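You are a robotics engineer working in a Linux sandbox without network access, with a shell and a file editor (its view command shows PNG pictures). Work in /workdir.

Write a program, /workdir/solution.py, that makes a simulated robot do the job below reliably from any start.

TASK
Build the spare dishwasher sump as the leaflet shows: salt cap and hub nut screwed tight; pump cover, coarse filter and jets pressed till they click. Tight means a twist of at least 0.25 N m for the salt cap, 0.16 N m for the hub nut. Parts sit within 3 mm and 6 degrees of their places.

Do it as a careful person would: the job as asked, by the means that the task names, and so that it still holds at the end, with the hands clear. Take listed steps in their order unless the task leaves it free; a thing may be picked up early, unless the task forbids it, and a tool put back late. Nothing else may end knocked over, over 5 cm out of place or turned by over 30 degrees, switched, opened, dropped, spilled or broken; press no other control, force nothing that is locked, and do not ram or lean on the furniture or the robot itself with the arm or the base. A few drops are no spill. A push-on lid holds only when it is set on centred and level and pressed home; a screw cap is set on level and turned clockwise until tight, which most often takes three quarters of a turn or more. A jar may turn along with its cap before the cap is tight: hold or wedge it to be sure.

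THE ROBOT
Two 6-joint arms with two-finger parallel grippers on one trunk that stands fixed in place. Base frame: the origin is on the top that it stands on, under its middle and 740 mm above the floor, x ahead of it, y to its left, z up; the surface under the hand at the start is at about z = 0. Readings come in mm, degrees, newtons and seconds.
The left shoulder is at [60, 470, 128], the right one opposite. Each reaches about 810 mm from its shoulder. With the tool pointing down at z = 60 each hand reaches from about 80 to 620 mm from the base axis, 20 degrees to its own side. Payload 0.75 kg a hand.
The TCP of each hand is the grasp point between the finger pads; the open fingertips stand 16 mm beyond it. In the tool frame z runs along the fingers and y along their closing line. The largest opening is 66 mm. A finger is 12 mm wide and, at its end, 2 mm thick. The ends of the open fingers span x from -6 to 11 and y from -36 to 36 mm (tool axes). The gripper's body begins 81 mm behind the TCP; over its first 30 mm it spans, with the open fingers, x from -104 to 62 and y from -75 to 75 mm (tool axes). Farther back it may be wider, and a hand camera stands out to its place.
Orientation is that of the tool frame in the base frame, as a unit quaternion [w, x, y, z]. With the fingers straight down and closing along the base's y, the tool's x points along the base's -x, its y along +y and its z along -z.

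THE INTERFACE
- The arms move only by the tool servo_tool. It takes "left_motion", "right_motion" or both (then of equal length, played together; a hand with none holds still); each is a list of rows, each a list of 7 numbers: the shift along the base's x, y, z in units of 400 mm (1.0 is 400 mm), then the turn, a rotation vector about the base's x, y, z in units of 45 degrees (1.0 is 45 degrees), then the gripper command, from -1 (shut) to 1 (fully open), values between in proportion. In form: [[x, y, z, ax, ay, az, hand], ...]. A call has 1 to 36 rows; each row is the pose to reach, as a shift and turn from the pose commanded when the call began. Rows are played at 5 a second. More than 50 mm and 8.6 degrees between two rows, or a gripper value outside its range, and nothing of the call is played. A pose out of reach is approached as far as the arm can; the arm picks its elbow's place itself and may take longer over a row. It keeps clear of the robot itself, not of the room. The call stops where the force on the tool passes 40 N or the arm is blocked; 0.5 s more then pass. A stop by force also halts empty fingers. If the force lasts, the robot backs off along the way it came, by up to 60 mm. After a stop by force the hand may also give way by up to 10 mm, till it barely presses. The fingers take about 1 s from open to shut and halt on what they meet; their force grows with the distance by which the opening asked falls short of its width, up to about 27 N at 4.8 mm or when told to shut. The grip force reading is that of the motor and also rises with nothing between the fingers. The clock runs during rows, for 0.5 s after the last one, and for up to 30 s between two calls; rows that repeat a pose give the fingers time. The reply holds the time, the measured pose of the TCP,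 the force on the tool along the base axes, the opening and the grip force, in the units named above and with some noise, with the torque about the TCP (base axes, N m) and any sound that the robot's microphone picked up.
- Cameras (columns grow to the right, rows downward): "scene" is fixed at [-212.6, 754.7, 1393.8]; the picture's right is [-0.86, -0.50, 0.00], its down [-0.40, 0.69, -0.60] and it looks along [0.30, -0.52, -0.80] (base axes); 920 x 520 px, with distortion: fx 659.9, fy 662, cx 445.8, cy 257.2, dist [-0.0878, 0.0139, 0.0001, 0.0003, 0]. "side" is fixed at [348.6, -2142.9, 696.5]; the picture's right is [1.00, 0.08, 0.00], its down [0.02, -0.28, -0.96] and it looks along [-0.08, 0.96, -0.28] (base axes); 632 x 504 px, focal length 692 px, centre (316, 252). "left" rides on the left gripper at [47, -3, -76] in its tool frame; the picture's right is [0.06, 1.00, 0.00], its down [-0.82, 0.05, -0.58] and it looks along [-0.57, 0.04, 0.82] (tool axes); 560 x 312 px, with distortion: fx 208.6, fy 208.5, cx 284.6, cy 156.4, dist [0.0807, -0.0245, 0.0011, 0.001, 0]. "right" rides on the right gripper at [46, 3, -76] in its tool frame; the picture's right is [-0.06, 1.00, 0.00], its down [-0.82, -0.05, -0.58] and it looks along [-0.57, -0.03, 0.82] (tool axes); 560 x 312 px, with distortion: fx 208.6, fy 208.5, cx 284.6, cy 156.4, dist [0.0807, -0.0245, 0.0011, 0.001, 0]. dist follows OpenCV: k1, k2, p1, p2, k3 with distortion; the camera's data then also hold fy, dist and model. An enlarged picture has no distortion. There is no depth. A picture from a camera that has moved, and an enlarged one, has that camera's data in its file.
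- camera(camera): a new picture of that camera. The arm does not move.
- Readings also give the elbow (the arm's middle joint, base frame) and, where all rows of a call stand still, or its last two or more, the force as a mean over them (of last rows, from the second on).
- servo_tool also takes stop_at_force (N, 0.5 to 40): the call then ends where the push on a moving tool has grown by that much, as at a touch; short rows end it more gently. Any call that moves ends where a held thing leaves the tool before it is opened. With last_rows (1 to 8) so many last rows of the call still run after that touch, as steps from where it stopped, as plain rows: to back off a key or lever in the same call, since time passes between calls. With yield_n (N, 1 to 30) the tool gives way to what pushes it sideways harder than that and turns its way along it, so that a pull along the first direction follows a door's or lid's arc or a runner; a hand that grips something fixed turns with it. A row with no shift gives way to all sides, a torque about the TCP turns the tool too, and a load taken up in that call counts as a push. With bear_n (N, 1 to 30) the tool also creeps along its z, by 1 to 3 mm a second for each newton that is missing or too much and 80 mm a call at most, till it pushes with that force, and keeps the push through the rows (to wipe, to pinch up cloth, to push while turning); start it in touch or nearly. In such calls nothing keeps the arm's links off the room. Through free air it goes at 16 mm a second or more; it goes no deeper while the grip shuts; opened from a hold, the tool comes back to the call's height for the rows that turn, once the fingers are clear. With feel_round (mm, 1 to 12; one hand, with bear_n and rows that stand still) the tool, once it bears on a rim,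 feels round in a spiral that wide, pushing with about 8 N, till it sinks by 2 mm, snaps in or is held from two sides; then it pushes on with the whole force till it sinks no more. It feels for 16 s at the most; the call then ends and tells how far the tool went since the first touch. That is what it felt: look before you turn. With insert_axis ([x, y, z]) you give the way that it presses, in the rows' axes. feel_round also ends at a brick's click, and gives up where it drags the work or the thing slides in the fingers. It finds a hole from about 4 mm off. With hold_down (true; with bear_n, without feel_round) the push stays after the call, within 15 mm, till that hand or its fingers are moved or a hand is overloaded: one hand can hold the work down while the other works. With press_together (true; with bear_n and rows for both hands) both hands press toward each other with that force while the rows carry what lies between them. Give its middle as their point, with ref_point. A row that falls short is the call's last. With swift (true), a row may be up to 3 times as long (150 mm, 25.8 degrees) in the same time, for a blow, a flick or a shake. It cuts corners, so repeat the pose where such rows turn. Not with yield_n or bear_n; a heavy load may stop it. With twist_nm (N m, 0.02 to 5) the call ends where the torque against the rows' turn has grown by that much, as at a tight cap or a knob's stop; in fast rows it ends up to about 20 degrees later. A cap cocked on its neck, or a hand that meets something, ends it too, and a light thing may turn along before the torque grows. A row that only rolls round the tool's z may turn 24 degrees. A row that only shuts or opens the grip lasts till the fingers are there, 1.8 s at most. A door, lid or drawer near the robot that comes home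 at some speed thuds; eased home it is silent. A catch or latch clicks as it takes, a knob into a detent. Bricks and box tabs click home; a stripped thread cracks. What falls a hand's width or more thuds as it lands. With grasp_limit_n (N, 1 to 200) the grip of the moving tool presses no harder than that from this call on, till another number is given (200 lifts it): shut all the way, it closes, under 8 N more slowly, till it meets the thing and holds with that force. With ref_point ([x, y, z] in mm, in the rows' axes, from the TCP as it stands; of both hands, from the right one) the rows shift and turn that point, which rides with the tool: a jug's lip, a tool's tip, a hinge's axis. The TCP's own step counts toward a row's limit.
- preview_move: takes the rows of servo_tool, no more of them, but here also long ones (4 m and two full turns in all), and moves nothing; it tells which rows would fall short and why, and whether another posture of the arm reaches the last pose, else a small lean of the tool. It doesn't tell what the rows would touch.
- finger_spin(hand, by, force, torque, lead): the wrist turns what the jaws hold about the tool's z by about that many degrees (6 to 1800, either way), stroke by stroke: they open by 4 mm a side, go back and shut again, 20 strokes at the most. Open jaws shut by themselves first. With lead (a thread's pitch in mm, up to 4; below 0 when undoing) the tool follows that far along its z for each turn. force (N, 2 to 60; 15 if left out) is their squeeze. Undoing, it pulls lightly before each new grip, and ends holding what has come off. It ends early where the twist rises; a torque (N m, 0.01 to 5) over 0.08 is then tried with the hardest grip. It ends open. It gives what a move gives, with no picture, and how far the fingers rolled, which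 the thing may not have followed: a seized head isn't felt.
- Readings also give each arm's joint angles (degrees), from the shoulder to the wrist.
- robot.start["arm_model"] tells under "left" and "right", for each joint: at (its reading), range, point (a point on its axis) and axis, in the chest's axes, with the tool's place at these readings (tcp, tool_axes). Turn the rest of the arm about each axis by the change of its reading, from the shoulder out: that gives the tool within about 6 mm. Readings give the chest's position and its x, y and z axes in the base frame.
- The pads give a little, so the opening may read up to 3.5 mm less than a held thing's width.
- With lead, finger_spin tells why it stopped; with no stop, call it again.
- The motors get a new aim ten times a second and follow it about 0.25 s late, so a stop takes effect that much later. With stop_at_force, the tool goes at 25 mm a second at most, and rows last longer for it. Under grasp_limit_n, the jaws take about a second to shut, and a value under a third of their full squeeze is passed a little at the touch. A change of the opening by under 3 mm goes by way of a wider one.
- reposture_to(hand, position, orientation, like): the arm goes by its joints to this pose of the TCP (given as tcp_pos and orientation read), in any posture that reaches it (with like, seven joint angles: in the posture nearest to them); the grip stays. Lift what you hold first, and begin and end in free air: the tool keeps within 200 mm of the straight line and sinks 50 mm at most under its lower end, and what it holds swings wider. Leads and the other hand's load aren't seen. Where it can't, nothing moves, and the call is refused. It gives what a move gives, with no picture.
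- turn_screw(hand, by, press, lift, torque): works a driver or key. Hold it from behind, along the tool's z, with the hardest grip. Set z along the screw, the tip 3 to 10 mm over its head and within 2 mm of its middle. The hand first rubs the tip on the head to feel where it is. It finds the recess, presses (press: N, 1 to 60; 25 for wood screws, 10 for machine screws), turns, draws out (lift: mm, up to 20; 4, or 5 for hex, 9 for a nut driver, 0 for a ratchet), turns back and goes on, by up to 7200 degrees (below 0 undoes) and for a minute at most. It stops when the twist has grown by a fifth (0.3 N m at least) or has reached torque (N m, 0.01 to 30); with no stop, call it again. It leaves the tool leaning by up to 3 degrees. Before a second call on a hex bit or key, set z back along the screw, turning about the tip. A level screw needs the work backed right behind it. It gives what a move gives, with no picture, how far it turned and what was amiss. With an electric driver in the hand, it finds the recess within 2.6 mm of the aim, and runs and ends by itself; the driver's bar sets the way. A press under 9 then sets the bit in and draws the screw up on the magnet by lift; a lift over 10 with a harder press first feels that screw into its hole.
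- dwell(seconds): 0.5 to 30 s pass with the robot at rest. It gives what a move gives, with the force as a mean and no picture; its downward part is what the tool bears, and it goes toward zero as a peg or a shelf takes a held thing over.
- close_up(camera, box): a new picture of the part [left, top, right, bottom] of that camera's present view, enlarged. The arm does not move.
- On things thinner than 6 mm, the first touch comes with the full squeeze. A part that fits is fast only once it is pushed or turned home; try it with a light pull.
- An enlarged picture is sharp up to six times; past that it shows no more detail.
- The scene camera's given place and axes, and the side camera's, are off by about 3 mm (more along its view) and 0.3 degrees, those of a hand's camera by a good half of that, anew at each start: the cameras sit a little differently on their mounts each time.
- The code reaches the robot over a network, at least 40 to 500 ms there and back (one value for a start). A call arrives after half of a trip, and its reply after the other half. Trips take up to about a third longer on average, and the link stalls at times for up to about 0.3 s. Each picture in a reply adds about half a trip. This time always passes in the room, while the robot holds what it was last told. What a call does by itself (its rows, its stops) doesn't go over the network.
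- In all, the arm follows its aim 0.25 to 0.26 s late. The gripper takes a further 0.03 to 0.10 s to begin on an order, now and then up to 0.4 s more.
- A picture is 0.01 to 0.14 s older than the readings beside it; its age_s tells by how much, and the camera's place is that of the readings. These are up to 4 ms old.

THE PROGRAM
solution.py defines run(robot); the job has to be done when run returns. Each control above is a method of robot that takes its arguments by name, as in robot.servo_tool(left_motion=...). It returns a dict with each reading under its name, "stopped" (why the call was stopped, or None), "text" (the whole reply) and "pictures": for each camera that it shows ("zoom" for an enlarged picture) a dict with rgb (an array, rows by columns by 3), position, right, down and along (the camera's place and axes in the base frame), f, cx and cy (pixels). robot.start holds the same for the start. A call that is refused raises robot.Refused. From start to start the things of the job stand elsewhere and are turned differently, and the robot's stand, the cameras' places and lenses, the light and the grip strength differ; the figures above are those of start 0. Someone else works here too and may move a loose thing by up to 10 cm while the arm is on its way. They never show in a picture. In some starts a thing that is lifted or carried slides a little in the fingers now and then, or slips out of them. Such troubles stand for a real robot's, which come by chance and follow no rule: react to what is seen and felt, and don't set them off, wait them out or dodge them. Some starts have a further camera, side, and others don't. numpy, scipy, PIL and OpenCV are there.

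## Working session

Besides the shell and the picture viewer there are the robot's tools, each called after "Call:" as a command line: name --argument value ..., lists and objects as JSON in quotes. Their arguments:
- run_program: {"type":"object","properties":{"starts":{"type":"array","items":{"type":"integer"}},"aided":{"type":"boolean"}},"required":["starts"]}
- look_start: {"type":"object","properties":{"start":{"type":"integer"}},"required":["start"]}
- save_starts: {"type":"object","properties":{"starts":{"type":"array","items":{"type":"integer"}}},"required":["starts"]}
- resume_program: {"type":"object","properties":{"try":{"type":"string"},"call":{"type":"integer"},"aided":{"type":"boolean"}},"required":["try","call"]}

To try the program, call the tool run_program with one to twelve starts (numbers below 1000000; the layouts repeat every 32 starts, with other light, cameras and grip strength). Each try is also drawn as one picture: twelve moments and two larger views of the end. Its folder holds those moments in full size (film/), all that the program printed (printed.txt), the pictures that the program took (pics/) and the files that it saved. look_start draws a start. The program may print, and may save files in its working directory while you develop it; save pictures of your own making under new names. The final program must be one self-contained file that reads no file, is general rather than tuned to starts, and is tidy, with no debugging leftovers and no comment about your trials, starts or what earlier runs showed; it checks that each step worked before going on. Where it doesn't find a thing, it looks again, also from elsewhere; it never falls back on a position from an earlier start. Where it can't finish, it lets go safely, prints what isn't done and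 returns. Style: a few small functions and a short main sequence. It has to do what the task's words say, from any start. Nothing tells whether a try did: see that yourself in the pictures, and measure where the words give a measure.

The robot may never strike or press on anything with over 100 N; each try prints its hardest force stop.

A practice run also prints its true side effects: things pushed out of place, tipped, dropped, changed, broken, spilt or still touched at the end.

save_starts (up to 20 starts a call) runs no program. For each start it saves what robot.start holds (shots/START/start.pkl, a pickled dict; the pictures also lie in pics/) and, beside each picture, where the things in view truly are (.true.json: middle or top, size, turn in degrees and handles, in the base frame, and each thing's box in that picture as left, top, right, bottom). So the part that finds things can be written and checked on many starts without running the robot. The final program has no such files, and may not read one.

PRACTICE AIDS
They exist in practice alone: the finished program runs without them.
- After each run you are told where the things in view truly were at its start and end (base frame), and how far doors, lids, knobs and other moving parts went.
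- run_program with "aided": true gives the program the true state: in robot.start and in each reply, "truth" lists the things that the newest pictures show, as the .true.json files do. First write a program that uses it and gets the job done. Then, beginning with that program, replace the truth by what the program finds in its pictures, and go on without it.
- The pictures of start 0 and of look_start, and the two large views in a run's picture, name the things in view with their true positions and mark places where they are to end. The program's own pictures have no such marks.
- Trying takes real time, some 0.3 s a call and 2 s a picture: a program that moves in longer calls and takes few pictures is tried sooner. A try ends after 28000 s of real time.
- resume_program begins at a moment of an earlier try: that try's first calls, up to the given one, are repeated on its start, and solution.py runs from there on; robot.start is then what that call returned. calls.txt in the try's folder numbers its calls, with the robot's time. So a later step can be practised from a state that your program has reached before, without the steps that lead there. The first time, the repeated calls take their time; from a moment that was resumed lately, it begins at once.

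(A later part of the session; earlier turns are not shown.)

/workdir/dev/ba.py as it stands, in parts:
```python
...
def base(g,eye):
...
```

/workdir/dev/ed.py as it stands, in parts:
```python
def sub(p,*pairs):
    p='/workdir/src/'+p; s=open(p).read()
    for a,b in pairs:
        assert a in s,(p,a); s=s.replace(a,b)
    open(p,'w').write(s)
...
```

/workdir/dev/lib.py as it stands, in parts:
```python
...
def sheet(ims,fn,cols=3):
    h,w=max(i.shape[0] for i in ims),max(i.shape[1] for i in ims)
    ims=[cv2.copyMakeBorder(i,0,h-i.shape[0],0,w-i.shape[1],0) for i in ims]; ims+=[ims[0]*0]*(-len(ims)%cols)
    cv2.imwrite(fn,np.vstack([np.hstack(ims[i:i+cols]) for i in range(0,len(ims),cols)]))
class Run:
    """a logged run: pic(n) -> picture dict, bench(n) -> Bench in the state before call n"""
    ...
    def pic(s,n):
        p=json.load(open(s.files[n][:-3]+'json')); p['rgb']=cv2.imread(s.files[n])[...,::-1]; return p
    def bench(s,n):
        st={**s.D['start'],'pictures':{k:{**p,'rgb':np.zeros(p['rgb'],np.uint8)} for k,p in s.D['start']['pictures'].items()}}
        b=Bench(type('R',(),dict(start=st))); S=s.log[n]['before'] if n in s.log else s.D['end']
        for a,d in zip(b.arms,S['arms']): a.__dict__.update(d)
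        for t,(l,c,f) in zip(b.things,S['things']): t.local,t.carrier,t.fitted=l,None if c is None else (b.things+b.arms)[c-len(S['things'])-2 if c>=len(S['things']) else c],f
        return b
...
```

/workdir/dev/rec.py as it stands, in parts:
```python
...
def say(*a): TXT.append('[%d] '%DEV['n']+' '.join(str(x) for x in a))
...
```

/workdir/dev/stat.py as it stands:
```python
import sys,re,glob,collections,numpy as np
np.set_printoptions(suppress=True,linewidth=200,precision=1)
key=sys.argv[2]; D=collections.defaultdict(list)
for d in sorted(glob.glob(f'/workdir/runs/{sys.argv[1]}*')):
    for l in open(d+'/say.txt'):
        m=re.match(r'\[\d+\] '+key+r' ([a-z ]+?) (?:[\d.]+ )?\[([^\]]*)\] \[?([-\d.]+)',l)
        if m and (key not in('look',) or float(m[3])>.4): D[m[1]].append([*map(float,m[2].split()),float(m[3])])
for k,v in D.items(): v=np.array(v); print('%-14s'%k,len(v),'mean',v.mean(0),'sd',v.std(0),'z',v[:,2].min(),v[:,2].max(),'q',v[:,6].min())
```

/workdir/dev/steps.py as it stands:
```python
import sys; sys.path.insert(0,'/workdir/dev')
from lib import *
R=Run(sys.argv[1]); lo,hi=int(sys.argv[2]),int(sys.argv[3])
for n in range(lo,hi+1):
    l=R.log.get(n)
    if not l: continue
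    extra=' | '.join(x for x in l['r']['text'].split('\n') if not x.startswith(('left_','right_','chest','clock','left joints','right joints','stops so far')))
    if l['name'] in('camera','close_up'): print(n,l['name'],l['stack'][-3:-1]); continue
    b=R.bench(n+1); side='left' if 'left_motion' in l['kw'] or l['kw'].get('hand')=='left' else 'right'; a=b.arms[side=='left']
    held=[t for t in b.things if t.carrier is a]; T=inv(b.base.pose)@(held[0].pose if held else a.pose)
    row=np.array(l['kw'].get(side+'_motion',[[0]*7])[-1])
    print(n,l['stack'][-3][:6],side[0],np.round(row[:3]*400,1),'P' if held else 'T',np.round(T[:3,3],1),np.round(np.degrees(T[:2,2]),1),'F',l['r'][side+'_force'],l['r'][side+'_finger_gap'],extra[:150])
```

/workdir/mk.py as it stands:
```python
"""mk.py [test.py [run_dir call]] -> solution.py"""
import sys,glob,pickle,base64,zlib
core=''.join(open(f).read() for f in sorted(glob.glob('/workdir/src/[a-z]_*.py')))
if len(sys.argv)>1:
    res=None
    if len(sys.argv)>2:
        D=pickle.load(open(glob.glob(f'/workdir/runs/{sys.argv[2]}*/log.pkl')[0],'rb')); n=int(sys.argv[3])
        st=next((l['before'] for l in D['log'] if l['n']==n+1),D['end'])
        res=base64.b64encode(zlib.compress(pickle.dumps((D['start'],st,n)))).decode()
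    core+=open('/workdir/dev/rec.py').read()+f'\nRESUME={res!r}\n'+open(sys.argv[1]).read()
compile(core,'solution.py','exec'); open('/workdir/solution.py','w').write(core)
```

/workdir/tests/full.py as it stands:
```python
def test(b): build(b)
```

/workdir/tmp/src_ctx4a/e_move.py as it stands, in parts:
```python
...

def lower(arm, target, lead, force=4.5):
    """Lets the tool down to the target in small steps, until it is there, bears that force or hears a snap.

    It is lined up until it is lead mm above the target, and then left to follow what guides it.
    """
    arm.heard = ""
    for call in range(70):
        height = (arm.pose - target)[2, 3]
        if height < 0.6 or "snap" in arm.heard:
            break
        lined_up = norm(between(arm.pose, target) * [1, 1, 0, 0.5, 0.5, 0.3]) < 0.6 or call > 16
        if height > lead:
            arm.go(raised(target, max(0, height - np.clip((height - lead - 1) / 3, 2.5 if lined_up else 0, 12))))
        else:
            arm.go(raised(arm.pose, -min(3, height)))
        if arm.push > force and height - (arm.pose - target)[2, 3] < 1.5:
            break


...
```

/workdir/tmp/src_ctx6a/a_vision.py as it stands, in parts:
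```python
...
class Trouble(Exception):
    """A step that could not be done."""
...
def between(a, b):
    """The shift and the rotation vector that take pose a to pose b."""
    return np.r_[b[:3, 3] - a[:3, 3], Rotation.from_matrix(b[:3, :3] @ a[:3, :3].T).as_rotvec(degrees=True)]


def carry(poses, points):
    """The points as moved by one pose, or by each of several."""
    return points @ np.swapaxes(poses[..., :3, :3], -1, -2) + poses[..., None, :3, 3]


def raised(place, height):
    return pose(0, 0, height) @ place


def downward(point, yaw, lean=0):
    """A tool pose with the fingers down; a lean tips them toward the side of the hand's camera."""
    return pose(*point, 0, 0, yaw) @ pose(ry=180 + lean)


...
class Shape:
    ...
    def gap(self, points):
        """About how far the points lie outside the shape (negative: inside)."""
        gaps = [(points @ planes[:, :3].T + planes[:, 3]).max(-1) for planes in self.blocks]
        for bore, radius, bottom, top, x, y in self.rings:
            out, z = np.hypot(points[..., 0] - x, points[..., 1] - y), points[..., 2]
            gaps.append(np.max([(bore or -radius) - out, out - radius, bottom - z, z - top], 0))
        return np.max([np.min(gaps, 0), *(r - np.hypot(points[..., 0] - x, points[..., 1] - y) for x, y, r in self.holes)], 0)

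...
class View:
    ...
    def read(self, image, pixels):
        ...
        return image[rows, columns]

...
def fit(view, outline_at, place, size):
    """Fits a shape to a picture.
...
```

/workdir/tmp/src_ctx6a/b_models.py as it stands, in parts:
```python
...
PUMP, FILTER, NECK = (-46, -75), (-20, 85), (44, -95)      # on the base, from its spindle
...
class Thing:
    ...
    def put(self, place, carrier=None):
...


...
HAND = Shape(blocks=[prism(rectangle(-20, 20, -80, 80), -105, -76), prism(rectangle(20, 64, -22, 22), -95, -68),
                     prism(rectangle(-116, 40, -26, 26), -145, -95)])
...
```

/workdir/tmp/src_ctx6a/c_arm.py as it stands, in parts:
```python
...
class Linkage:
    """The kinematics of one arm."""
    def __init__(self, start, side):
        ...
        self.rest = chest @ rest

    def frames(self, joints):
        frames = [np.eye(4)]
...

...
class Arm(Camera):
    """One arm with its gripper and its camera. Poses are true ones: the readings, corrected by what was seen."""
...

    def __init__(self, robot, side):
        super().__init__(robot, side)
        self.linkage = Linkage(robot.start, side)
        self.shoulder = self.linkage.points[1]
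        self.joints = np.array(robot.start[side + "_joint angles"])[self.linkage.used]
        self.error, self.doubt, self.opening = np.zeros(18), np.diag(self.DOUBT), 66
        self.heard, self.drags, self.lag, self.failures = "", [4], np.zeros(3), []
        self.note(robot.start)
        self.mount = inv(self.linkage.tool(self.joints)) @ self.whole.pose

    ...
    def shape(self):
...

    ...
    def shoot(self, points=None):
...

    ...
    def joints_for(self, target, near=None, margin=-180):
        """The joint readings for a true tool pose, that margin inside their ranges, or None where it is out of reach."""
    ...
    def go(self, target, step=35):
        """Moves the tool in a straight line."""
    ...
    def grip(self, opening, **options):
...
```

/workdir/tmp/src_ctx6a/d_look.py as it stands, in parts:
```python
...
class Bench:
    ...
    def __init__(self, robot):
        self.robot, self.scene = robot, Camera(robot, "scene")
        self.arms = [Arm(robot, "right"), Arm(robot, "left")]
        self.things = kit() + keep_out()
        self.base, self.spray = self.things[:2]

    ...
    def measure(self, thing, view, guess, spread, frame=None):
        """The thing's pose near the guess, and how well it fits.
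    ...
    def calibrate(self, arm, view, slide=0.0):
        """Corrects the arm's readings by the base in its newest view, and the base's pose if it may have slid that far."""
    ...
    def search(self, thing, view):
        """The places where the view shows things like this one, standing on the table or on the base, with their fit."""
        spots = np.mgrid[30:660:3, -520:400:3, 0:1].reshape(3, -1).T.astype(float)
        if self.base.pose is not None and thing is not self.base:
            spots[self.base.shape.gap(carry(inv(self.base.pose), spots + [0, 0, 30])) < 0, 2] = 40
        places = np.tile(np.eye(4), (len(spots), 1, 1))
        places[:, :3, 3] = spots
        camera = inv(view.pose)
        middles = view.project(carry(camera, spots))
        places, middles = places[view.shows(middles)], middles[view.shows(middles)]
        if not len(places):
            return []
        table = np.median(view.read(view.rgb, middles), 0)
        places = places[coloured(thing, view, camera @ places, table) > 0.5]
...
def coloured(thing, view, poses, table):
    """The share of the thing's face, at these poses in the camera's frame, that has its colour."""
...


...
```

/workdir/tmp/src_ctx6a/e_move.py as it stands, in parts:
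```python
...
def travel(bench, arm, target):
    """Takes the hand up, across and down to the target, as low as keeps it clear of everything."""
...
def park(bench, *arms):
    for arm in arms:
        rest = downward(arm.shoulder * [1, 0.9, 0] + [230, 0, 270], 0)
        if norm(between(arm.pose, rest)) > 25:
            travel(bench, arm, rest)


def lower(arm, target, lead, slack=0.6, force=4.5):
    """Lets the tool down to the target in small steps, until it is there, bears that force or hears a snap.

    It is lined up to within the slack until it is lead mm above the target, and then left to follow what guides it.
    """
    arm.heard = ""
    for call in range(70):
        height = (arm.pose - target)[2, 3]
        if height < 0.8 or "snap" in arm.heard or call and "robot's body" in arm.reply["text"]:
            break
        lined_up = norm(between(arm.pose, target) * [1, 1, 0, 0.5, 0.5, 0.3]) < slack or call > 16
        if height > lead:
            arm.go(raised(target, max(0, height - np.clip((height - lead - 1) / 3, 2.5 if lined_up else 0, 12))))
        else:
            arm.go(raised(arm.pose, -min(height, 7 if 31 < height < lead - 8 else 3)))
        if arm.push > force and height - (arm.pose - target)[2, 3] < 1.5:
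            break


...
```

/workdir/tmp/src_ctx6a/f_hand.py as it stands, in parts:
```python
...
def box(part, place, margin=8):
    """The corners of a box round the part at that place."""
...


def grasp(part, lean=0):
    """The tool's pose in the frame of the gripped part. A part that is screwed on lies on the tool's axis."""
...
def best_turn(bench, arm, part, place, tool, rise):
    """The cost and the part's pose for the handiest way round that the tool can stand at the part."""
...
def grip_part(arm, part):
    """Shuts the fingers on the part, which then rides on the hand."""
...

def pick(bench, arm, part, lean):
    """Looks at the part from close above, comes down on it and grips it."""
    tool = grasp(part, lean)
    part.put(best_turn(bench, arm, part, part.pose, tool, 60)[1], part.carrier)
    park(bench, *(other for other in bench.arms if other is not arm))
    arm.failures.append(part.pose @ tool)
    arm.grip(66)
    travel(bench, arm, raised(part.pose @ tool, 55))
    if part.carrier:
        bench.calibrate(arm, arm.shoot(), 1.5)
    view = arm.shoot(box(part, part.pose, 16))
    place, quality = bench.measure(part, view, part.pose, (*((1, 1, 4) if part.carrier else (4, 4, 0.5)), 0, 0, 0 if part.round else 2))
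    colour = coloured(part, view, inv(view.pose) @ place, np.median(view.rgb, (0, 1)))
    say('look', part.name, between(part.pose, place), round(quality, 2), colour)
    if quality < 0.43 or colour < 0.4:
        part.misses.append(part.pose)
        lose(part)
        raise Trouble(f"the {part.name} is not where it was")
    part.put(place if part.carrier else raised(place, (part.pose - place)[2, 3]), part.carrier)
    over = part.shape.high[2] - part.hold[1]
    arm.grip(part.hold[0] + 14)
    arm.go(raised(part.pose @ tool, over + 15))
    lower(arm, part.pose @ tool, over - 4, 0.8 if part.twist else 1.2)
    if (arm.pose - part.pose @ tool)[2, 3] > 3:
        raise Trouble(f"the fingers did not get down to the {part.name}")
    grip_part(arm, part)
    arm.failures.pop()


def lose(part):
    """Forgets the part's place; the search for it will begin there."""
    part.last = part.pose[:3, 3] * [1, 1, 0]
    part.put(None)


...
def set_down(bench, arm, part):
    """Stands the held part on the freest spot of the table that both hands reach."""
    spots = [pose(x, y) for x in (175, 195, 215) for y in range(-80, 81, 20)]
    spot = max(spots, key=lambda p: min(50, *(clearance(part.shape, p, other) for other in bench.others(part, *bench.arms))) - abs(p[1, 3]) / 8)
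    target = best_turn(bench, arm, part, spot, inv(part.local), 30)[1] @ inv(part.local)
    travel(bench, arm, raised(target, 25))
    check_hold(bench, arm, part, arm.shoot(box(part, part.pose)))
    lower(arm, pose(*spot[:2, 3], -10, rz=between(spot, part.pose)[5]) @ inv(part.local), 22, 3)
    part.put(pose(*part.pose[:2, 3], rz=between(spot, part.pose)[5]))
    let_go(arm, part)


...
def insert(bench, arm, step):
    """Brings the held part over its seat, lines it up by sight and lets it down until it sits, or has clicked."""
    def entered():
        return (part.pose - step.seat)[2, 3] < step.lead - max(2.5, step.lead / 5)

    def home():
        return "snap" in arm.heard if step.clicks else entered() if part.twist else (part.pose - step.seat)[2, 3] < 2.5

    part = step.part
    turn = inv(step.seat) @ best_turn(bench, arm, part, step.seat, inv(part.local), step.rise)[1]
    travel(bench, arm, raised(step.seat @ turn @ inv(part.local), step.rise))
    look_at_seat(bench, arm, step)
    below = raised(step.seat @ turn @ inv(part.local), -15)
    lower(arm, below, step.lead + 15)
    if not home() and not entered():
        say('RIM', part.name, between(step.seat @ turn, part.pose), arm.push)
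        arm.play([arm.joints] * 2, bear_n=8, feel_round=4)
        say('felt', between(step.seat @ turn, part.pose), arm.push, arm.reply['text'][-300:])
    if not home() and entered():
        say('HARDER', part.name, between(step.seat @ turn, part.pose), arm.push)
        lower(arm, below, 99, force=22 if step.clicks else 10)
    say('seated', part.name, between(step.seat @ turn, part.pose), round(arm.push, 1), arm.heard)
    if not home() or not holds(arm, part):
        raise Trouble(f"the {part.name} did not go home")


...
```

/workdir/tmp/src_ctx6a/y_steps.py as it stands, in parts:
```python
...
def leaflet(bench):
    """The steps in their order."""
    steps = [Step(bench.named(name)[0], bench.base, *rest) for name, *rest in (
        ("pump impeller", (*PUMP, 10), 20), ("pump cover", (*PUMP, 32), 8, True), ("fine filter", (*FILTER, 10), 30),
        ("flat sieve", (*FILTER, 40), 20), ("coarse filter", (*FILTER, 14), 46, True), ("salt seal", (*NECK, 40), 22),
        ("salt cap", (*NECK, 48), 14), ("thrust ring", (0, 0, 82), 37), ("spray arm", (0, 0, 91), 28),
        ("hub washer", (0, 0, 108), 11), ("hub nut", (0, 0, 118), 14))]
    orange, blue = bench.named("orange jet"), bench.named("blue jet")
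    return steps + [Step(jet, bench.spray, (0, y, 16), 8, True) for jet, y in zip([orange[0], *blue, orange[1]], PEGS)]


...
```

```bash
cd /workdir && python3 dev/steps.py 019_start79 164 174 | cut -c1-230; grep -A8 "RIM fine" runs/019_start79/say.txt | cut -c1-250; echo; sed -n 55,64p runs/019_start81/say.txt | cut -c1-200; python3 dev/steps.py 019_start81 418 428 | cut -c1-250; echo; python3 dev/steps.py 019_start81 550 560 | cut -c1-150
```

```text
164 lower l [ 0.  -0.  -2.5] P [-19.4  84.3  47.2] [-0.3  0. ] F [2.4, -4.8, 4.4] 50.9 
165 lower l [-0.3  0.7 -2.1] P [-21.3  84.3  46.1] [0.  0.1] F [2.5, -4.4, 2.8] 50.9 
166 lower l [ 1.3  0.6 -1.7] P [-20.6  85.3  43.6] [ 0.  -0.1] F [3.0, -4.4, 4.3] 50.9 
167 lower l [ 0.5 -0.2 -2.5] P [-20.   84.9  42.5] [-0.   0.1] F [1.6, -3.2, 4.2] 50.9 
168 lower l [ 0.  -0.  -2.5] P [-19.6  84.4  40.1] [-0.   0.1] F [1.1, -2.2, 4.4] 50.9 
169 lower l [-0.4  0.6  0. ] P [-19.6  84.4  39.7] [-0.   0.1] F [1.9, -3.9, 6.3] 50.9 
170 lower l [ 0. -0. -3.] P [-19.4  84.2  39.5] [-0.1  0.1] F [6.3, -10.5, 12.5] 50.9 
171 instal l [0. 0. 0.] P [-20.9  84.7  33.3] [-0.1  1.8] F [1.2, -2.9, 3.2] 50.9 the left tool went since the first touch: [-1.5, 2.2, -6.0] | stopped in row 2 (left hand): it sank and bears again, or is held from two sides; the 
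172 lower l [-0.  -0.1 -7. ] P [-20.9  84.7  33.2] [-0.2  2.2] F [3.3, -7.4, 11.5] 50.9 
173 lower l [-0.  -0.1 -7. ] P [-20.4  84.1  33.2] [-0.6  2.6] F [1.3, -2.3, 16.8] 50.9 
174 lift l [-0.   0.4 45. ] P [-21.9  86.4  59.5] [0.1 1.5] F [-5.3, 7.9, -4.9] 50.9 
[170] RIM fine filter [ 0.57 -0.78 29.55 -0.15 -0.1   0.06] 8.145
[171] STOPPED stopped in row 2 (left hand): it sank and bears again, or is held from two sides; the commanded pose is now the measured one
[171] felt [-0.91 -0.23 23.28 -1.85 -0.04 -0.14] -1.1550000000000002 , -180.0]
the left tool went since the first touch: [-1.5, 2.2, -6.0]
chest position: [-0.1, 0.0, 128.0]
chest axes: [[1.0, 0.0, 0.0001], [0.0, 1.0, 0.0], [-0.0001, 0.0, 1.0]]
stopped in row 2 (left hand): it sank and bears again, or is held from two sides; the commanded pose is now the measured one
[171] HARDER fine filter [-0.91 -0.23 23.28 -1.85 -0.04 -0.14] -1.1550000000000002
[173] seated fine filter [-0.48 -0.91 23.22 -2.65 -0.49 -0.07] 12.4 

[404] roll 1 159.2 0.5 [1.2, -1.5, 4.5] [ 383.8  -197.57   71.12] 54.4 
[408] check salt cap [-0.26 -0.51 -0.95 -0.52  0.58 -0.  ] 0.71  base [ 337.25 -103.67    1.57]
[408] PLAN thrust ring 2.6 right 0
[412] look thrust ring [ 1.44 -0.23 -0.99  0.    0.    0.  ] 0.8 1.0
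[424] STOPPED stopped in row 1 (right hand): the held thing left the tool; the commanded pose is now the measured one
[424] TROUBLE the right hand was stopped on its way to [ 318. -309.  186.]
[429] PLAN thrust ring 2.7 right 0
[433] look thrust ring [ 1.35 -0.39  0.03  0.    0.    0.  ] 0.77 1.0
[450] hold thrust ring 31.1 [-0.07 -0.13  0.23  0.02  0.19 -0.  ] [0.78, 0.79]
[471] seated thrust ring [ 0.56  0.81 -1.11  0.32 -0.43  0.02] 7.7 
418 lower r [-0.6 -0.1 -2.5] T [ -20.1 -202.7   24.7] [-0.1 -0.4] F [0.7, 0.0, 4.5] 46.1 
419 lower r [-0.1  0.9 -2.5] T [ -20.  -201.2   22.5] [0.2 0.2] F [0.5, 1.1, 4.4] 46.1 
420 lower r [-0.  -0.7 -2.5] T [ -20.7 -201.5   20.4] [-0.   0.1] F [0.9, 2.2, 4.8] 46.1 
421 lower r [-0.   0.1 -2.4] T [ -20.5 -201.7   17.5] [-0.   0.1] F [0.1, 1.1, 4.3] 46.1 
422 grip_p r [0. 0. 0.] P [ -22.8 -202.4    0. ] [0. 0.] F [1.3, 1.5, 7.3] 30.5 
423 lift r [ 0.3 -0.9 35.2] P [ -28.  -205.8   26.8] [1.4 0.9] F [-0.4, 0.9, -6.4] 28.2 
424 travel r [  0.3  -2.4 142.7] T [ -23.2 -203.9   47.8] [-0.7 -0.5] F [0.8, 0.8, 3.4] 0.0 stopped in row 1 (right hand): the held thing left the tool; the commanded pose is now the measured one
425 recove r [0. 0. 0.] T [ -23.9 -204.2   46.2] [-1.  -0.7] F [0.2, 1.2, 2.5] 44.2 
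426 lift r [ 0.3 -1.  45.2] T [ -27.2 -205.8   84.3] [-2.2 -1.3] F [0.7, 0.5, -6.4] 44.2 
427 travel r [ -0.5  -1.8 186. ] T [ -22.9 -203.3  273.4] [-1.5 -1.1] F [-3.7, -2.3, -5.7] 44.2 
428 travel r [ -30.8 -117.6   -3.6] T [ -54.5 -317.9  273.7] [0.2 0.6] F [6.2, 2.9, 5.0] 44.2 

550 lower r [-0.8  1.  -3.5] P [  1.   -0.9 128.1] [-0.3  0.1] F [1.6, 1.0, 3.2] 26.9 
551 lower r [-0.9  0.9 -2.8] P [  0.6  -0.4 125.3] [-0.  0.] F [1.0, 2.3, 3.3] 26.9 
552 lower r [-0.6  0.4 -1.8] P [  0.9   0.2 124. ] [-0.1  0. ] F [0.8, 1.5, 3.7] 26.9 
553 lower r [-0.8 -0.2 -1.4] P [  0.1  -0.7 121.3] [0.  0.2] F [1.4, 1.9, 3.5] 26.9 
554 lower r [-0.1  0.6 -0.5] P [ -0.5  -0.6 121.3] [0.2 0. ] F [-0.3, -1.5, 2.5] 26.9 
555 lower r [ 0.4  0.6 -0.4] P [ -0.6  -0.1 119.1] [0.4 0.2] F [-4.8, -6.7, -0.8] 26.9 
556 lower r [ 0.5  0.1 -2.5] P [  0.4   1.4 116.6] [-0.  -0.3] F [3.5, 4.7, 3.5] 26.9 
557 lower r [-0.  0. -3.] P [  0.5   1.5 116.2] [-0.  -0.3] F [4.2, 5.7, 11.2] 26.9 
558 lower r [-0.  0. -3.] P [  0.8   1.2 115.7] [-0.1 -0.5] F [2.8, 4.4, 13.5] 26.9 
559 lower r [-0.  0. -3.] P [  1.1   1.1 115.2] [-0.4 -0.7] F [2.2, 3.8, 14.2] 26.9 
560 lift r [-0.1 -0.2 45. ] P [ -0.3   0.5 145.7] [0.4 0.2] F [-2.4, -5.8, -3.6] 26.9 
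```

```bash
cd /workdir && python3 dev/stat.py 019 hold; echo; python3 dev/stat.py 019 look; grep -h -B1 -E "not in the fingers|not where" runs/018_start*/say.txt runs/019_start*/say.txt | grep -v "^--" | cut -c1-140
```

```text
pump impeller  13 mean [ 0.4 -0.1  0.1 -0.1  0.1 -0.   0.7] sd [0.6 0.1 1.4 0.1 0.7 0.  0.1] z -1.09 4.25 q 0.62
pump cover     12 mean [ 0.3 -0.1 -0.  -0.1  0.8 -0.   0.7] sd [0.5 0.1 0.7 0.1 0.2 0.  0. ] z -1.59 0.97 q 0.6
fine filter    13 mean [ 0.1  0.  -0.8  0.1 -0.1  0.   0.7] sd [1.3 0.2 1.6 0.3 1.4 0.  0.1] z -3.86 3.59 q 0.49
flat sieve     12 mean [ 0.   0.3 -0.3  0.3 -0.7  0.   0.6] sd [1.1 0.2 0.7 0.3 0.5 0.  0. ] z -1.64 1.44 q 0.56
coarse filter  12 mean [-0.8  0.  -0.4  0.  -0.8  0.   0.5] sd [1.1 0.2 1.8 0.1 0.8 0.  0. ] z -1.59 4.11 q 0.44
salt seal      17 mean [ 0.  -0.1  1.  -0.   1.9  0.   0.7] sd [1.1 0.1 0.9 0.1 6.8 0.1 0.2] z -0.87 2.69 q 0.28
salt cap       41 mean [ 0.1 -0.1  0.6 -0.1  0.2  0.   0.6] sd [0.4 0.1 1.4 0.1 1.2 0.  0.1] z -0.92 8.21 q 0.18
thrust ring    11 mean [ 0.1 -0.1  0.5  0.1  0.1 -0.   0.7] sd [0.6 0.1 0.4 0.1 0.8 0.  0.1] z -0.16 1.29 q 0.65
spray arm      11 mean [ 0.1 -0.2  0.6 -0.  -0.6  0.2  0.6] sd [0.7 0.1 1.2 0.1 0.4 0.9 0. ] z -0.45 4.3 q 0.48
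hub washer     12 mean [-0.2 -0.1  1.   0.  -1.   0.   0.6] sd [0.5 0.1 0.7 0.1 0.8 0.  0.1] z 0.26 2.99 q 0.58
hub nut        21 mean [-0.  -0.   0.4 -0.  -0.5 -0.   0.6] sd [0.9 0.1 0.8 0.1 0.4 0.  0.1] z -0.98 2.97 q 0.46
orange jet     22 mean [-0.5 -0.2  1.3  0.   0.1 -0.   0.7] sd [0.7 0.1 1.  0.1 1.2 0.  0.1] z -0.02 3.89 q 0.58
blue jet       44 mean [-0.5 -0.2  1.2 -0.  -0.2 -0.   0.6] sd [0.5 0.1 0.6 0.2 0.6 0.  0.1] z 0.21 2.91 q 0.42

pump impeller  12 mean [-0.5  0.5  0.2  0.   0.   0.   0.9] sd [0.8 0.7 0.4 0.  0.  0.  0. ] z -0.6 0.69 q 0.8
pump cover     12 mean [-0.6  0.6 -0.5  0.   0.   0.   0.7] sd [1.  0.7 0.5 0.  0.  0.  0. ] z -1.24 0.39 q 0.64
fine filter    12 mean [0.  0.2 0.7 0.  0.  0.  0.7] sd [0.6 0.8 0.5 0.  0.  0.  0. ] z -0.18 1.47 q 0.67
flat sieve     12 mean [-0.1  0.4 -0.3  0.   0.   0.   0.6] sd [0.8 1.2 0.6 0.  0.  0.  0. ] z -0.98 0.79 q 0.49
coarse filter  14 mean [0.1 0.6 1.  0.  0.  0.  0.6] sd [0.9 1.1 0.6 0.  0.  0.  0. ] z -0.14 1.7 q 0.6
salt seal      15 mean [-0.8 -1.8 -0.8  0.   0.   0.   0.9] sd [3.4 3.6 0.5 0.  0.  0.  0.1] z -1.75 -0.02 q 0.51
salt cap       41 mean [ 0.8 -2.1 -0.9  0.   0.   0.   0.6] sd [1.  1.4 0.3 0.  0.  0.  0. ] z -1.82 0.26 q 0.43
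thrust ring    12 mean [ 0.2 -0.  -0.8  0.   0.   0.   0.8] sd [0.9 0.6 0.4 0.  0.  0.  0. ] z -1.31 0.03 q 0.7
spray arm      19 mean [-0.1  0.5  1.   0.   0.   0.1  0.6] sd [0.9 1.  2.6 0.  0.  0.4 0.1] z -1.67 5.72 q 0.51
hub washer     11 mean [-0.5 -1.2 -0.4  0.   0.   0.   0.9] sd [1.2 1.1 0.3 0.  0.  0.  0. ] z -1.09 -0.02 q 0.88
hub nut        21 mean [ 0.1  0.6 -0.9  0.   0.   0.   0.6] sd [1.4 1.3 0.3 0.  0.  0.  0.1] z -1.41 -0.05 q 0.52
orange jet     23 mean [ 0.2 -0.4 -0.3  0.   0.   0.   0.9] sd [1.  0.9 0.1 0.  0.  0.  0. ] z -0.56 0.03 q 0.84
blue jet       44 mean [ 0.2 -0.3 -0.3  0.   0.   0.   0.8] sd [1.1 0.9 0.2 0.  0.  0.  0. ] z -0.53 0.05 q 0.76
[55] look pump impeller [-5.31 -8.63 -0.01  0.    0.   -0.  ] 0.13 1.0
[55] TROUBLE the pump impeller is not where it was
[793] look blue jet [0. 0. 0. 0. 0. 0.] 0.0 0.0
[793] TROUBLE the blue jet is not where it was
[557] look hub nut [ 5.99 -3.52  0.01  0.    0.    0.  ] 0.2 0.3
[557] TROUBLE the hub nut is not where it was
[56] look pump impeller [-6.08  5.33 -0.    0.    0.   -0.  ] 0.2 0.875
[56] TROUBLE the pump impeller is not where it was
[89] look pump impeller [  8.13 -11.85  -0.03   0.     0.     0.  ] 0.25 1.0
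[89] TROUBLE the pump impeller is not where it was
[105] look pump impeller [-6.56  3.69  0.02  0.    0.   -0.  ] 0.17 1.0
[105] TROUBLE the pump impeller is not where it was
[128] look pump impeller [-4.68  3.31  0.04  0.    0.   -0.  ] 0.16 0.875
[128] TROUBLE the pump impeller is not where it was
[42] look pump impeller [-7.97 -5.91 -0.12  0.    0.    0.  ] 0.21 0.75
[42] TROUBLE the pump impeller is not where it was
[82] look pump impeller [-2.9  -4.66 -0.06  0.    0.    0.  ] 0.04 0.75
[82] TROUBLE the pump impeller is not where it was
[111] look pump impeller [-1.09 -4.37 -0.05  0.    0.    0.  ] 0.04 0.75
[111] TROUBLE the pump impeller is not where it was
[139] look pump impeller [-1.21 -5.96 -0.06  0.    0.    0.  ] 0.05 0.75
[139] TROUBLE the pump impeller is not where it was
[168] look pump impeller [ 0.03 -4.38 -0.04  0.    0.    0.  ] 0.04 0.75
[168] TROUBLE the pump impeller is not where it was
[44] look pump impeller [ 0.9   0.56 -0.    0.    0.    0.  ] 0.85 1.0
[55] TROUBLE the pump impeller is not in the fingers
[61] look pump impeller [ 0. -0.  0.  0.  0.  0.] -0.0 1.0
[61] TROUBLE the pump impeller is not where it was
[543] look hub nut [ 0. -0.  0.  0.  0.  0.] 0 0.5
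[543] TROUBLE the hub nut is not where it was
[39] look pump impeller [0.24 1.89 0.02 0.   0.   0.  ] 0.89 1.0
[50] TROUBLE the pump impeller is not in the fingers
[55] look pump impeller [-14.64   4.47   0.01   0.     0.     0.  ] 0.03 1.0
[55] TROUBLE the pump impeller is not where it was
[73] look pump impeller [-2.31 -8.4  -0.07  0.    0.    0.  ] 0.28 1.0
[73] TROUBLE the pump impeller is not where it was
[98] look pump impeller [-2.99 -0.54 -0.11  0.    0.    0.  ] 0.28 1.0
[98] TROUBLE the pump impeller is not where it was
[189] look flat sieve [ -1.16 -14.7   -0.1    0.     0.     0.  ] 0.13 1.0
[189] TROUBLE the flat sieve is not where it was
[205] look flat sieve [10.2  -0.34  0.01  0.    0.    0.  ] 0.14 1.0
[205] TROUBLE the flat sieve is not where it was
[221] look flat sieve [  1.09 -12.21   0.17   0.     0.    -0.  ] 0.04 1.0
[221] TROUBLE the flat sieve is not where it was
[556] look hub washer [-0.46 -1.51 -0.31  0.    0.    0.  ] 0.92 1.0
[565] TROUBLE the hub washer is not in the fingers
[572] look hub washer [-0.  0.  0.  0.  0.  0.] -0.0 0.9090909090909091
[572] TROUBLE the hub washer is not where it was
[617] look hub nut [0. 0. 0. 0. 0. 0.] 0 1.0
[617] TROUBLE the hub nut is not where it was
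[634] look hub nut [ 2.84 -0.47  0.03  0.    0.    0.  ] 0.39 0.9
[634] TROUBLE the hub nut is not where it was
[645] look hub nut [-1.15  7.32  0.02  0.    0.    0.  ] 0.2 0.3
[645] TROUBLE the hub nut is not where it was
[653] look hub nut [-5.14  9.77  0.06  0.    0.    0.  ] 0.4 1.0
[653] TROUBLE the hub nut is not where it was
[234] look coarse filter [-1.2   1.29  1.27  0.    0.    0.  ] 0.55 1.0
[247] TROUBLE the coarse filter is not in the fingers
[255] look coarse filter [ 1.81  3.26 -0.    0.    0.    0.  ] 0.02 0.0
[255] TROUBLE the coarse filter is not where it was
[288] look coarse filter [ 6.67 17.    0.19  0.    0.    0.  ] 0.39 0.3333333333333333
[288] TROUBLE the coarse filter is not where it was
[299] look coarse filter [ 7.35 15.96  0.08  0.    0.    0.  ] 0.39 0.3333333333333333
[299] TROUBLE the coarse filter is not where it was
[312] look coarse filter [-5.92 10.78  0.16  0.    0.    0.  ] 0.27 0.4
[312] TROUBLE the coarse filter is not where it was
[320] look coarse filter [11.02 -4.39 -0.1   0.    0.   -0.  ] 0.4 0.4
[330] TROUBLE the coarse filter is not in the fingers
[335] look coarse filter [ 3.94 -2.39 -0.01  0.    0.   -0.  ] 0.43 0.0
[335] TROUBLE the coarse filter is not where it was
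[258] look salt seal [-1.68 -0.66 -1.17  0.    0.    0.  ] 0.84 1.0
[268] TROUBLE the salt seal is not in the fingers
[208] look coarse filter [-1.17  2.59  1.48  0.    0.   -0.  ] 0.62 1.0
[219] TROUBLE the coarse filter is not in the fingers
[226] look coarse filter [-2.76  1.33 -0.02  0.    0.    0.  ] -0.0 0.0
[226] TROUBLE the coarse filter is not where it was
[212] look coarse filter [ 0.48 -0.83  1.7   0.    0.   -0.  ] 0.63 1.0
[224] TROUBLE the coarse filter is not in the fingers
[230] look coarse filter [ 0.1  -0.07  0.    0.    0.    0.  ] 0.0 0.06666666666666667
[230] TROUBLE the coarse filter is not where it was
[997] look orange jet [ 0.56 -0.35 -0.19  0.    0.    0.  ] 0.87 1.0
[1009] TROUBLE the orange jet is not in the fingers
[1015] look orange jet [ 0.  0.  0.  0.  0. -0.] -0.0 0.0
[1015] TROUBLE the orange jet is not where it was
[277] look salt seal [ 1.17 -0.87 -1.02  0.    0.    0.  ] 0.89 1.0
[287] TROUBLE the salt seal is not in the fingers
[294] look salt seal [-0.4  -6.72  0.03  0.    0.   -0.  ] 0.04 0.1111111111111111
[294] TROUBLE the salt seal is not where it was
```

```bash
cd /workdir && cat > tmp/ov.py <<'E'
import sys; sys.path.insert(0,'/workdir/dev')
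from lib import *
ims=[]
for r in sys.argv[1:]:
    R=Run(r); ns=[n for n in sorted(R.files) if R.log[n]['kw']['camera']=='scene'][:3]
    ims+=[cv2.resize(R.pic(ns[2])['rgb'][...,::-1].copy(),None,fx=.7,fy=.7)]
sheet(ims,'/workdir/tmp/a.png',2)
E
python3 tmp/ov.py 019_start79 019_start86 019_start87 018_start74
```

```text
(no output)
```

View /workdir/tmp/a.png

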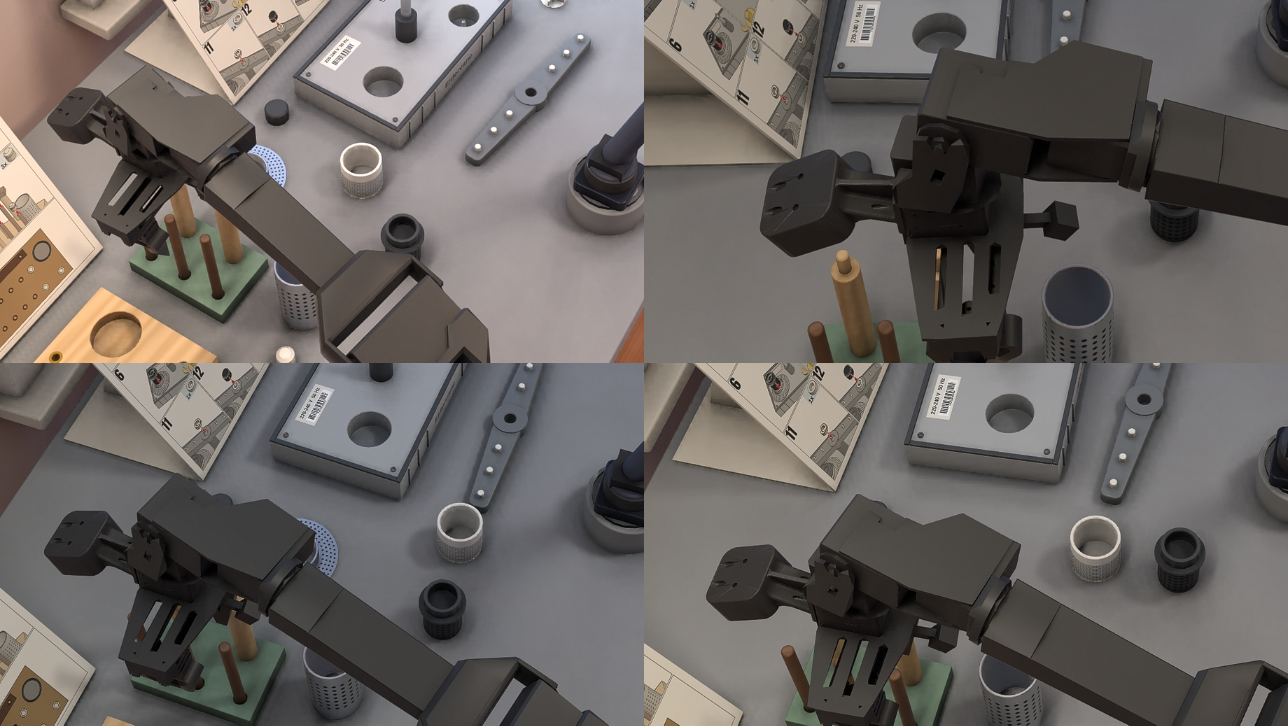

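```bash
cd /workdir && cat > tmp/cam.py <<'E'
import sys; sys.path.insert(0,'/workdir/dev')
from lib import *
C=[]
for s in range(32):
    C.append(json.load(open(f'/workdir/shots/{s}/pics/000_scene.json'))['position'])
for d in sorted(glob.glob('/workdir/runs/01[89]*')):
    C.append(pickle.load(open(d+'/log.pkl','rb'))['start']['pictures']['scene']['position'])
C=np.array(C); print(C.round().astype(int).tolist()); print(C.min(0),C.max(0))
R=Run('019_start87'); b=R.bench(40); a=b.arms[1]
pts=np.array([(x,y,10) for x in range(90,480,15) for y in range(40,260,15)],float)
for az,r,h in (-12,235,270),(0,235,270),(20,235,270),(35,235,270),(50,235,270),(70,235,270),(35,280,250),(50,280,250):
    T=downward(a.shoulder*[1,1,0]+[r*np.cos(np.radians(az)),r*np.sin(np.radians(az)),h],az)
    q=a.joints_for(T,margin=3)
    if q is None: print(az,'no'); continue
    F=a.linkage.frames(q); P=[carry(f,p[None])[0] for f,p in zip(F,a.linkage.points)]+[T[:3,3]]
    body=np.vstack([np.linspace(p,pp,8) for p,pp in zip(P,P[1:])]+[carry(T,HAND.cloud[::20])])
    rad=np.r_[np.full(8*6,50),np.full(len(body)-48,10)]
    hid=[]
    for c in C:
        w=(pts-c)/norm(pts-c,axis=1)[:,None]; d=body-c
        dist=norm(np.cross(d[None],w[:,None]),axis=2)
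        hid.append((dist<rad).any(1).mean())
    print(az,r,h,q.round(),'hidden mean %.2f max %.2f'%(np.mean(hid),np.max(hid)))
E
python3 tmp/cam.py
```

```text
[[-213, 755, 1394], [281, 613, 1223], [641, 611, 1459], [-236, 527, 1567], [-613, 718, 1526], [-386, 625, 1554], [-437, 835, 1408], [413, 561, 1151], [-200, 663, 1464], [663, 253, 1108], [-342, 808, 1390], [-635, 754, 1529], [641, 104, 1237], [-269, 584, 1554], [132, 741, 1211], [85, 706, 1261], [-184, 796, 1377], [69, 858, 1163], [-610, 639, 1578], [457, 631, 1040], [-454, 643, 1320], [-433, 885, 1359], [5, 684, 1353], [-317, 626, 1539], [676, -1632, 968], [-459, 849, 1383], [-434, 837, 1372], [72, 725, 1280], [-210, 657, 1477], [-390, 731, 1477], [587, 590, 944], [676, 886, 1171], [-449, 838, 1427], [307, 601, 1195], [-565, 683, 1558], [475, 348, 1245], [-332, 661, 1509], [-583, 688, 1548], [-591, 781, 1456], [-165, 699, 1400], [-223, 500, 1574], [-272, 831, 1375], [30, 806, 1224], [-660, 786, 1508], [177, 608, 1321], [-502, 878, 1375], [-51, 730, 1368], [-276, 876, 1294], [81, 696, 1293], [-291, 620, 1318], [-160, 785, 1327], [602, 552, 920], [-196, 581, 1527], [-691, 844, 1438], [235, 842, 1002], [-61, 814, 1248]]
[ -690.8 -1632.1   920.4] [ 675.9  886.3 1577.8]
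-12 235 270 [ 12. -23. 105.   3.  99.  -2.] hidden mean 0.12 max 0.82
0 235 270 [ -0. -23. 105.   3.  99.  -2.] hidden mean 0.07 max 0.84
20 235 270 [-21. -23. 105.   3.  99.  -2.] hidden mean 0.04 max 0.33
35 235 270 [-36. -23. 105.   3.  99.  -2.] hidden mean 0.04 max 0.27
50 235 270 [-51. -23. 105.   3.  99.  -2.] hidden mean 0.05 max 0.28
70 235 270 [-71. -23. 105.   3.  99.  -3.] hidden mean 0.06 max 0.29
35 280 250 [-36. -15. 102.   3.  94.  -2.] hidden mean 0.02 max 0.16
50 280 250 [-51. -15. 102.   3.  94.  -2.] hidden mean 0.02 max 0.16
```

View /workdir/start0/pics/000_side.png

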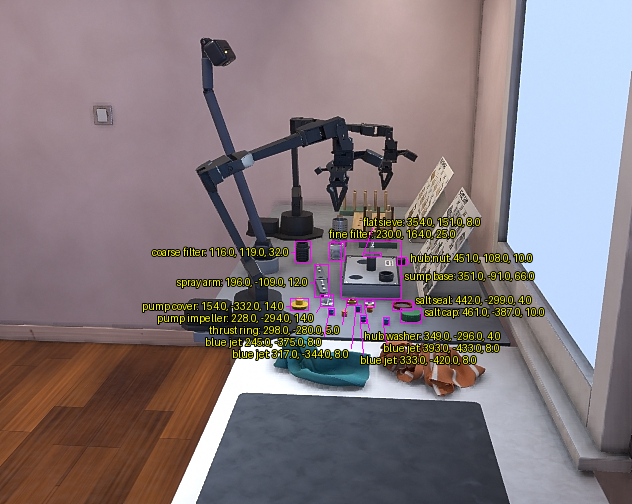

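```bash
cd /workdir && cat dev/ed.py && cat > tmp/e1.py <<'E'
import sys; sys.path.insert(0,'/workdir/dev')
from ed import *
sub('c_arm.py','''    def __init__(self, robot, side):
        super().__init__(robot, side)
        self.linkage = Linkage(robot.start, side)
''','''    def __init__(self, robot, side, rest):
        super().__init__(robot, side)
        self.linkage, self.rest = Linkage(robot.start, side), downward(rest, 0)
''')
sub('d_look.py','''[Arm(robot, "right"), Arm(robot, "left")]''','''[Arm(robot, "right", (290, -425, 270)), Arm(robot, "left", (305, 615, 255))]''')
sub('e_move.py','''    for arm in arms:
        rest = downward(arm.shoulder * [1, 0.9, 0] + [230, 0, 270], 0)
        if norm(between(arm.pose, rest)) > 25:
            travel(bench, arm, rest)
''','''    """Takes the hands out of the way, and out of the scene camera's view of the parts."""
    for arm in arms:
        if norm(between(arm.pose, arm.rest)) > 25:
            travel(bench, arm, arm.rest)
''')
sub('d_look.py','''        """The places where the view shows things like this one, standing on the table or on the base, with their fit."""''',
'''        """The places where the view shows things like this one, with their fit. A lost part may also stand on the base."""''')
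sub('d_look.py','''            spots[self.base.shape.gap(carry(inv(self.base.pose), spots + [0, 0, 30])) < 0, 2] = 40
''','''            spots[(abs(carry(inv(self.base.pose), spots)) < self.base.shape.high).all(1), 2] = 40
            spots = spots[spots[:, 2] == 0] if thing.last is None else spots
''')
sub('e_move.py','''def lower(arm, target, lead, slack=0.6, force=4.5):
    """Lets the tool down to the target in small steps, until it is there, bears that force or hears a snap.

    It is lined up to within the slack until it is lead mm above the target, and then left to follow what guides it.
    """''','''def lower(arm, target, lead, force=4.5):
    """Lets the tool down to the target in small steps, until it is there, bears that force or hears a snap.

    It is kept lined up until it is lead mm above the target, and then left to follow what guides it.
    """''')
sub('e_move.py','''        lined_up = norm(between(arm.pose, target) * [1, 1, 0, 0.5, 0.5, 0.3]) < slack or call > 16
''','')
sub('e_move.py','''np.clip((height - lead - 1) / 3, 2.5 if lined_up else 0, 12)''','''np.clip((height - lead - 3) / 3, 2.5, 12)''')
sub('f_hand.py',''' @ inv(part.local), 22, 3)''',''' @ inv(part.local), 22)''')
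sub('f_hand.py','''    lower(arm, below, step.lead + 15)''','''    lower(arm, below, step.lead + 12.5)''')
sub('y_steps.py','''(*PUMP, 10), 20)''','''(*PUMP, 10), 18)''')
s=open('/workdir/src/f_hand.py').read()
a=s.index('def pick('); b=s.index('def lose(')
s=s[:a]+'''def sight(bench, arm, part, least):
    """Measures a standing part from the hand, and returns how far it is from where it was thought to be."""
    view, before = arm.shoot(box(part, part.pose, 16)), part.pose
    place, quality = bench.measure(part, view, before, (*((1, 1, 4) if part.carrier else (4, 4, 0.5)), 0, 0, 0 if part.round else 2))
    colour = coloured(part, view, inv(view.pose) @ place, np.median(view.rgb, (0, 1)))
    say('look%d' % (least * 100), part.name, between(part.pose, place), round(quality, 2), round(colour, 2))
    if quality < least or colour < 0.4 < least:
        part.misses.append(before)
        lose(part)
        raise Trouble(f"the {part.name} is not where it was")
    part.put(place if part.carrier else raised(place, (before - place)[2, 3]), part.carrier)
    return norm((place - before)[:2, 3])


def pick(bench, arm, part, lean):
    """Comes down on the part and grips it. It is watched all the way, as someone may move it."""
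    tool, over = grasp(part, lean), part.shape.high[2] - part.hold[1]
    part.put(best_turn(bench, arm, part, part.pose, tool, 60)[1], part.carrier)
    park(bench, *(other for other in bench.arms if other is not arm))
    arm.failures.append(part.pose @ tool)
    arm.grip(66)
    travel(bench, arm, raised(part.pose @ tool, 55))
    if part.carrier:
        bench.calibrate(arm, arm.shoot(), 1.5)
    sight(bench, arm, part, 0.43)
    arm.grip(part.hold[0] + 14)
    arm.go(raised(part.pose @ tool, over + 15))
    if sight(bench, arm, part, 0.36) > 5:
        raise Trouble(f"the {part.name} has moved")
    lower(arm, part.pose @ tool, over - 4)
    if sight(bench, arm, part, 0.33) > 3 or (arm.pose - part.pose @ tool)[2, 3] > 3:
        raise Trouble(f"the fingers did not get round the {part.name}")
    grip_part(arm, part)
    arm.failures.pop()


'''+s[b:]
open('/workdir/src/f_hand.py','w').write(s)
E
python3 tmp/e1.py && python3 mk.py tests/full.py && cat dev/mock.py | head -80
```

```text
def sub(p,*pairs):
    p='/workdir/src/'+p; s=open(p).read()
    for a,b in pairs:
        assert a in s,(p,a); s=s.replace(a,b)
    open(p,'w').write(s)
def cut(p,a,b,new):
    p='/workdir/src/'+p; s=open(p).read(); i=s.index(a); j=s.index(b,i) if b else len(s); open(p,'w').write(s[:i]+new+s[j:])Traceback (most recent call last):
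  File "/workdir/tmp/e1.py", line 3, in <module>
    sub('c_arm.py','''    def __init__(self, robot, side):
    ~~~^^^^^^^^^^^^^^^^^^^^^^^^^^^^^^^^^^^^^^^^^^^^^^^^^^^
            super().__init__(robot, side)
            ^^^^^^^^^^^^^^^^^^^^^^^^^^^^^
    ...<3 lines>...
            self.linkage, self.rest = Linkage(robot.start, side), downward(rest, 0)
            ^^^^^^^^^^^^^^^^^^^^^^^^^^^^^^^^^^^^^^^^^^^^^^^^^^^^^^^^^^^^^^^^^^^^^^^
    ''')
    ^^^^
  File "/workdir/dev/ed.py", line 3, in sub
    for a,b in pairs:
        ^^^
ValueError: too many values to unpack (expected 2)
```

```bash
cd /workdir && cat > dev/ed.py <<'E'
def sub(p,a,b):
    p='/workdir/src/'+p; s=open(p).read()
    assert s.count(a)==1,(p,a,s.count(a)); open(p,'w').write(s.replace(a,b))
def cut(p,a,b,new):
    p='/workdir/src/'+p; s=open(p).read(); i=s.index(a); j=s.index(b,i) if b else len(s); open(p,'w').write(s[:i]+new+s[j:])
E
python3 tmp/e1.py && python3 mk.py tests/full.py && cat dev/mock.py | head -80
```

```text
"""kinematic mock: catches crashes; pictures are crops of the start pictures"""
import sys,pickle,os,numpy as np,cv2
sys.path.insert(0,'/workdir'); W='/workdir/tmp/mock/'+sys.argv[1]; os.makedirs(W,exist_ok=True); os.chdir(W)
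import solution as S
from solution import *
class Robot:
    class Refused(Exception): pass
    def __init__(s,k):
        s.start=pickle.load(open(f'/workdir/shots/{k}/start.pkl','rb')); s.r={k:v for k,v in s.start.items()}; s.a={d:Arm(s,d) for d in('left','right')}
    def servo_tool(s,**kw):
        for d,a in s.a.items():
            if d+'_motion' in kw:
                R=np.array(kw[d+'_motion']); assert len(R)<=36; T0=a.linkage.tool(a.joints); last=T0
                for r in R:
                    T=pose(0,0,0,*r[3:6]*45)@T0; T[:3,3]=T0[:3,3]+r[:3]*400; e=between(last,T); assert norm(e[:3])<50 and norm(e[3:])<8.6,e
                    a.joints=a.linkage.solve(T,a.joints); last=T
                q=np.zeros(7); q[a.linkage.used]=a.joints
                s.r.update({'stopped':None,d+'_tcp_pos':T[:3,3],d+'_orientation':np.roll(Rotation.from_matrix(T[:3,:3]).as_quat(),1),d+'_joint angles':q,d+'_finger_gap':33*(R[-1,6]+1) if R[-1,6]>-1 else WIDTH[0]})
        r=dict(s.r); st=[f.name for f in traceback.extract_stack()]
        if 'insert' in st and 'lower' in st:
            fr=sys._getframe()
            while fr.f_code.co_name!='insert': fr=fr.f_back
            step=fr.f_locals['step']; d=fr.f_locals['arm'].name
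            if (step.part.pose-step.seat)[2,3]<(11 if step.part.twist else 3):
                r['heard']='snap'
        if 'roll' in st:
            CNT[0]+=1
            if CNT[0]%9>5: r['right_torque']=[0,0,.3 if CNT[0]%9<8 else .6]
        return r
    def finger_spin(s,**kw): return dict(s.r,text='twist')
    def camera(s,camera):
        p=dict(s.start['pictures'][camera])
        if camera in s.a: a=s.a[camera]; T=a.eye(); p.update(right=T[:3,0],down=T[:3,1],along=T[:3,2],position=T[:3,3])
        return dict(pictures={camera:p},text='')
    def close_up(s,camera,box): return dict(pictures={'zoom':s.camera(camera)['pictures'][camera]},text='')
_l=Arm.learn
Arm.learn=lambda *a:np.zeros(3)
WIDTH=[0]; _g=S.grasp
def g(part,lean=0): WIDTH[0]=part.hold[0]-1.5; return _g(part,lean)
S.grasp=g; _m=Bench.measure
Bench.measure=lambda s,t,v,g,*a:(g,.9) if sys._getframe(1).f_code.co_name!='search' else _m(s,t,v,g,*a)
import json,traceback; CNT=[0]
TR=json.load(open(f'/workdir/shots/{sys.argv[1]}/pics/000_scene.true.json'))['things']
def srch(s,t,v):
    L=[x for x in TR if x['name'].endswith(t.name)] or [dict(centre=c,yaw=0) for c in((409,-398),(274,-352))]
    return [(.9,pose(*x['centre'][:2],0,0,0,x['yaw']+90)) for x in L]
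Bench.search=srch
S.DEV['draw']=False; S.coloured=lambda *a:1
S.run(Robot(int(sys.argv[1]))); print(open('say.txt').read()[-2500:])
```

```bash
cd /workdir && sed -i 's/s.a={d:Arm(s,d) for/s.a={d:Arm(s,d,(300,0,300)) for/' dev/mock.py && for s in 8 24 29; do (timeout 560 python3 dev/mock.py $s > tmp/mock_$s.txt 2>&1 &) ; done; sleep 150; for s in 8 24 29; do echo == $s; tail -n 3 tmp/mock_$s.txt | cut -c1-200; grep -E "TROUBLE|GAVE|Error" tmp/mock/$s/say.txt | head; done
```

```text
== 8
[191] TROUBLE the right hand has no free way to [ 94.  90. 126.]
== 24
== 29grep: tmp/mock/29/say.txt: No such file or directory
```

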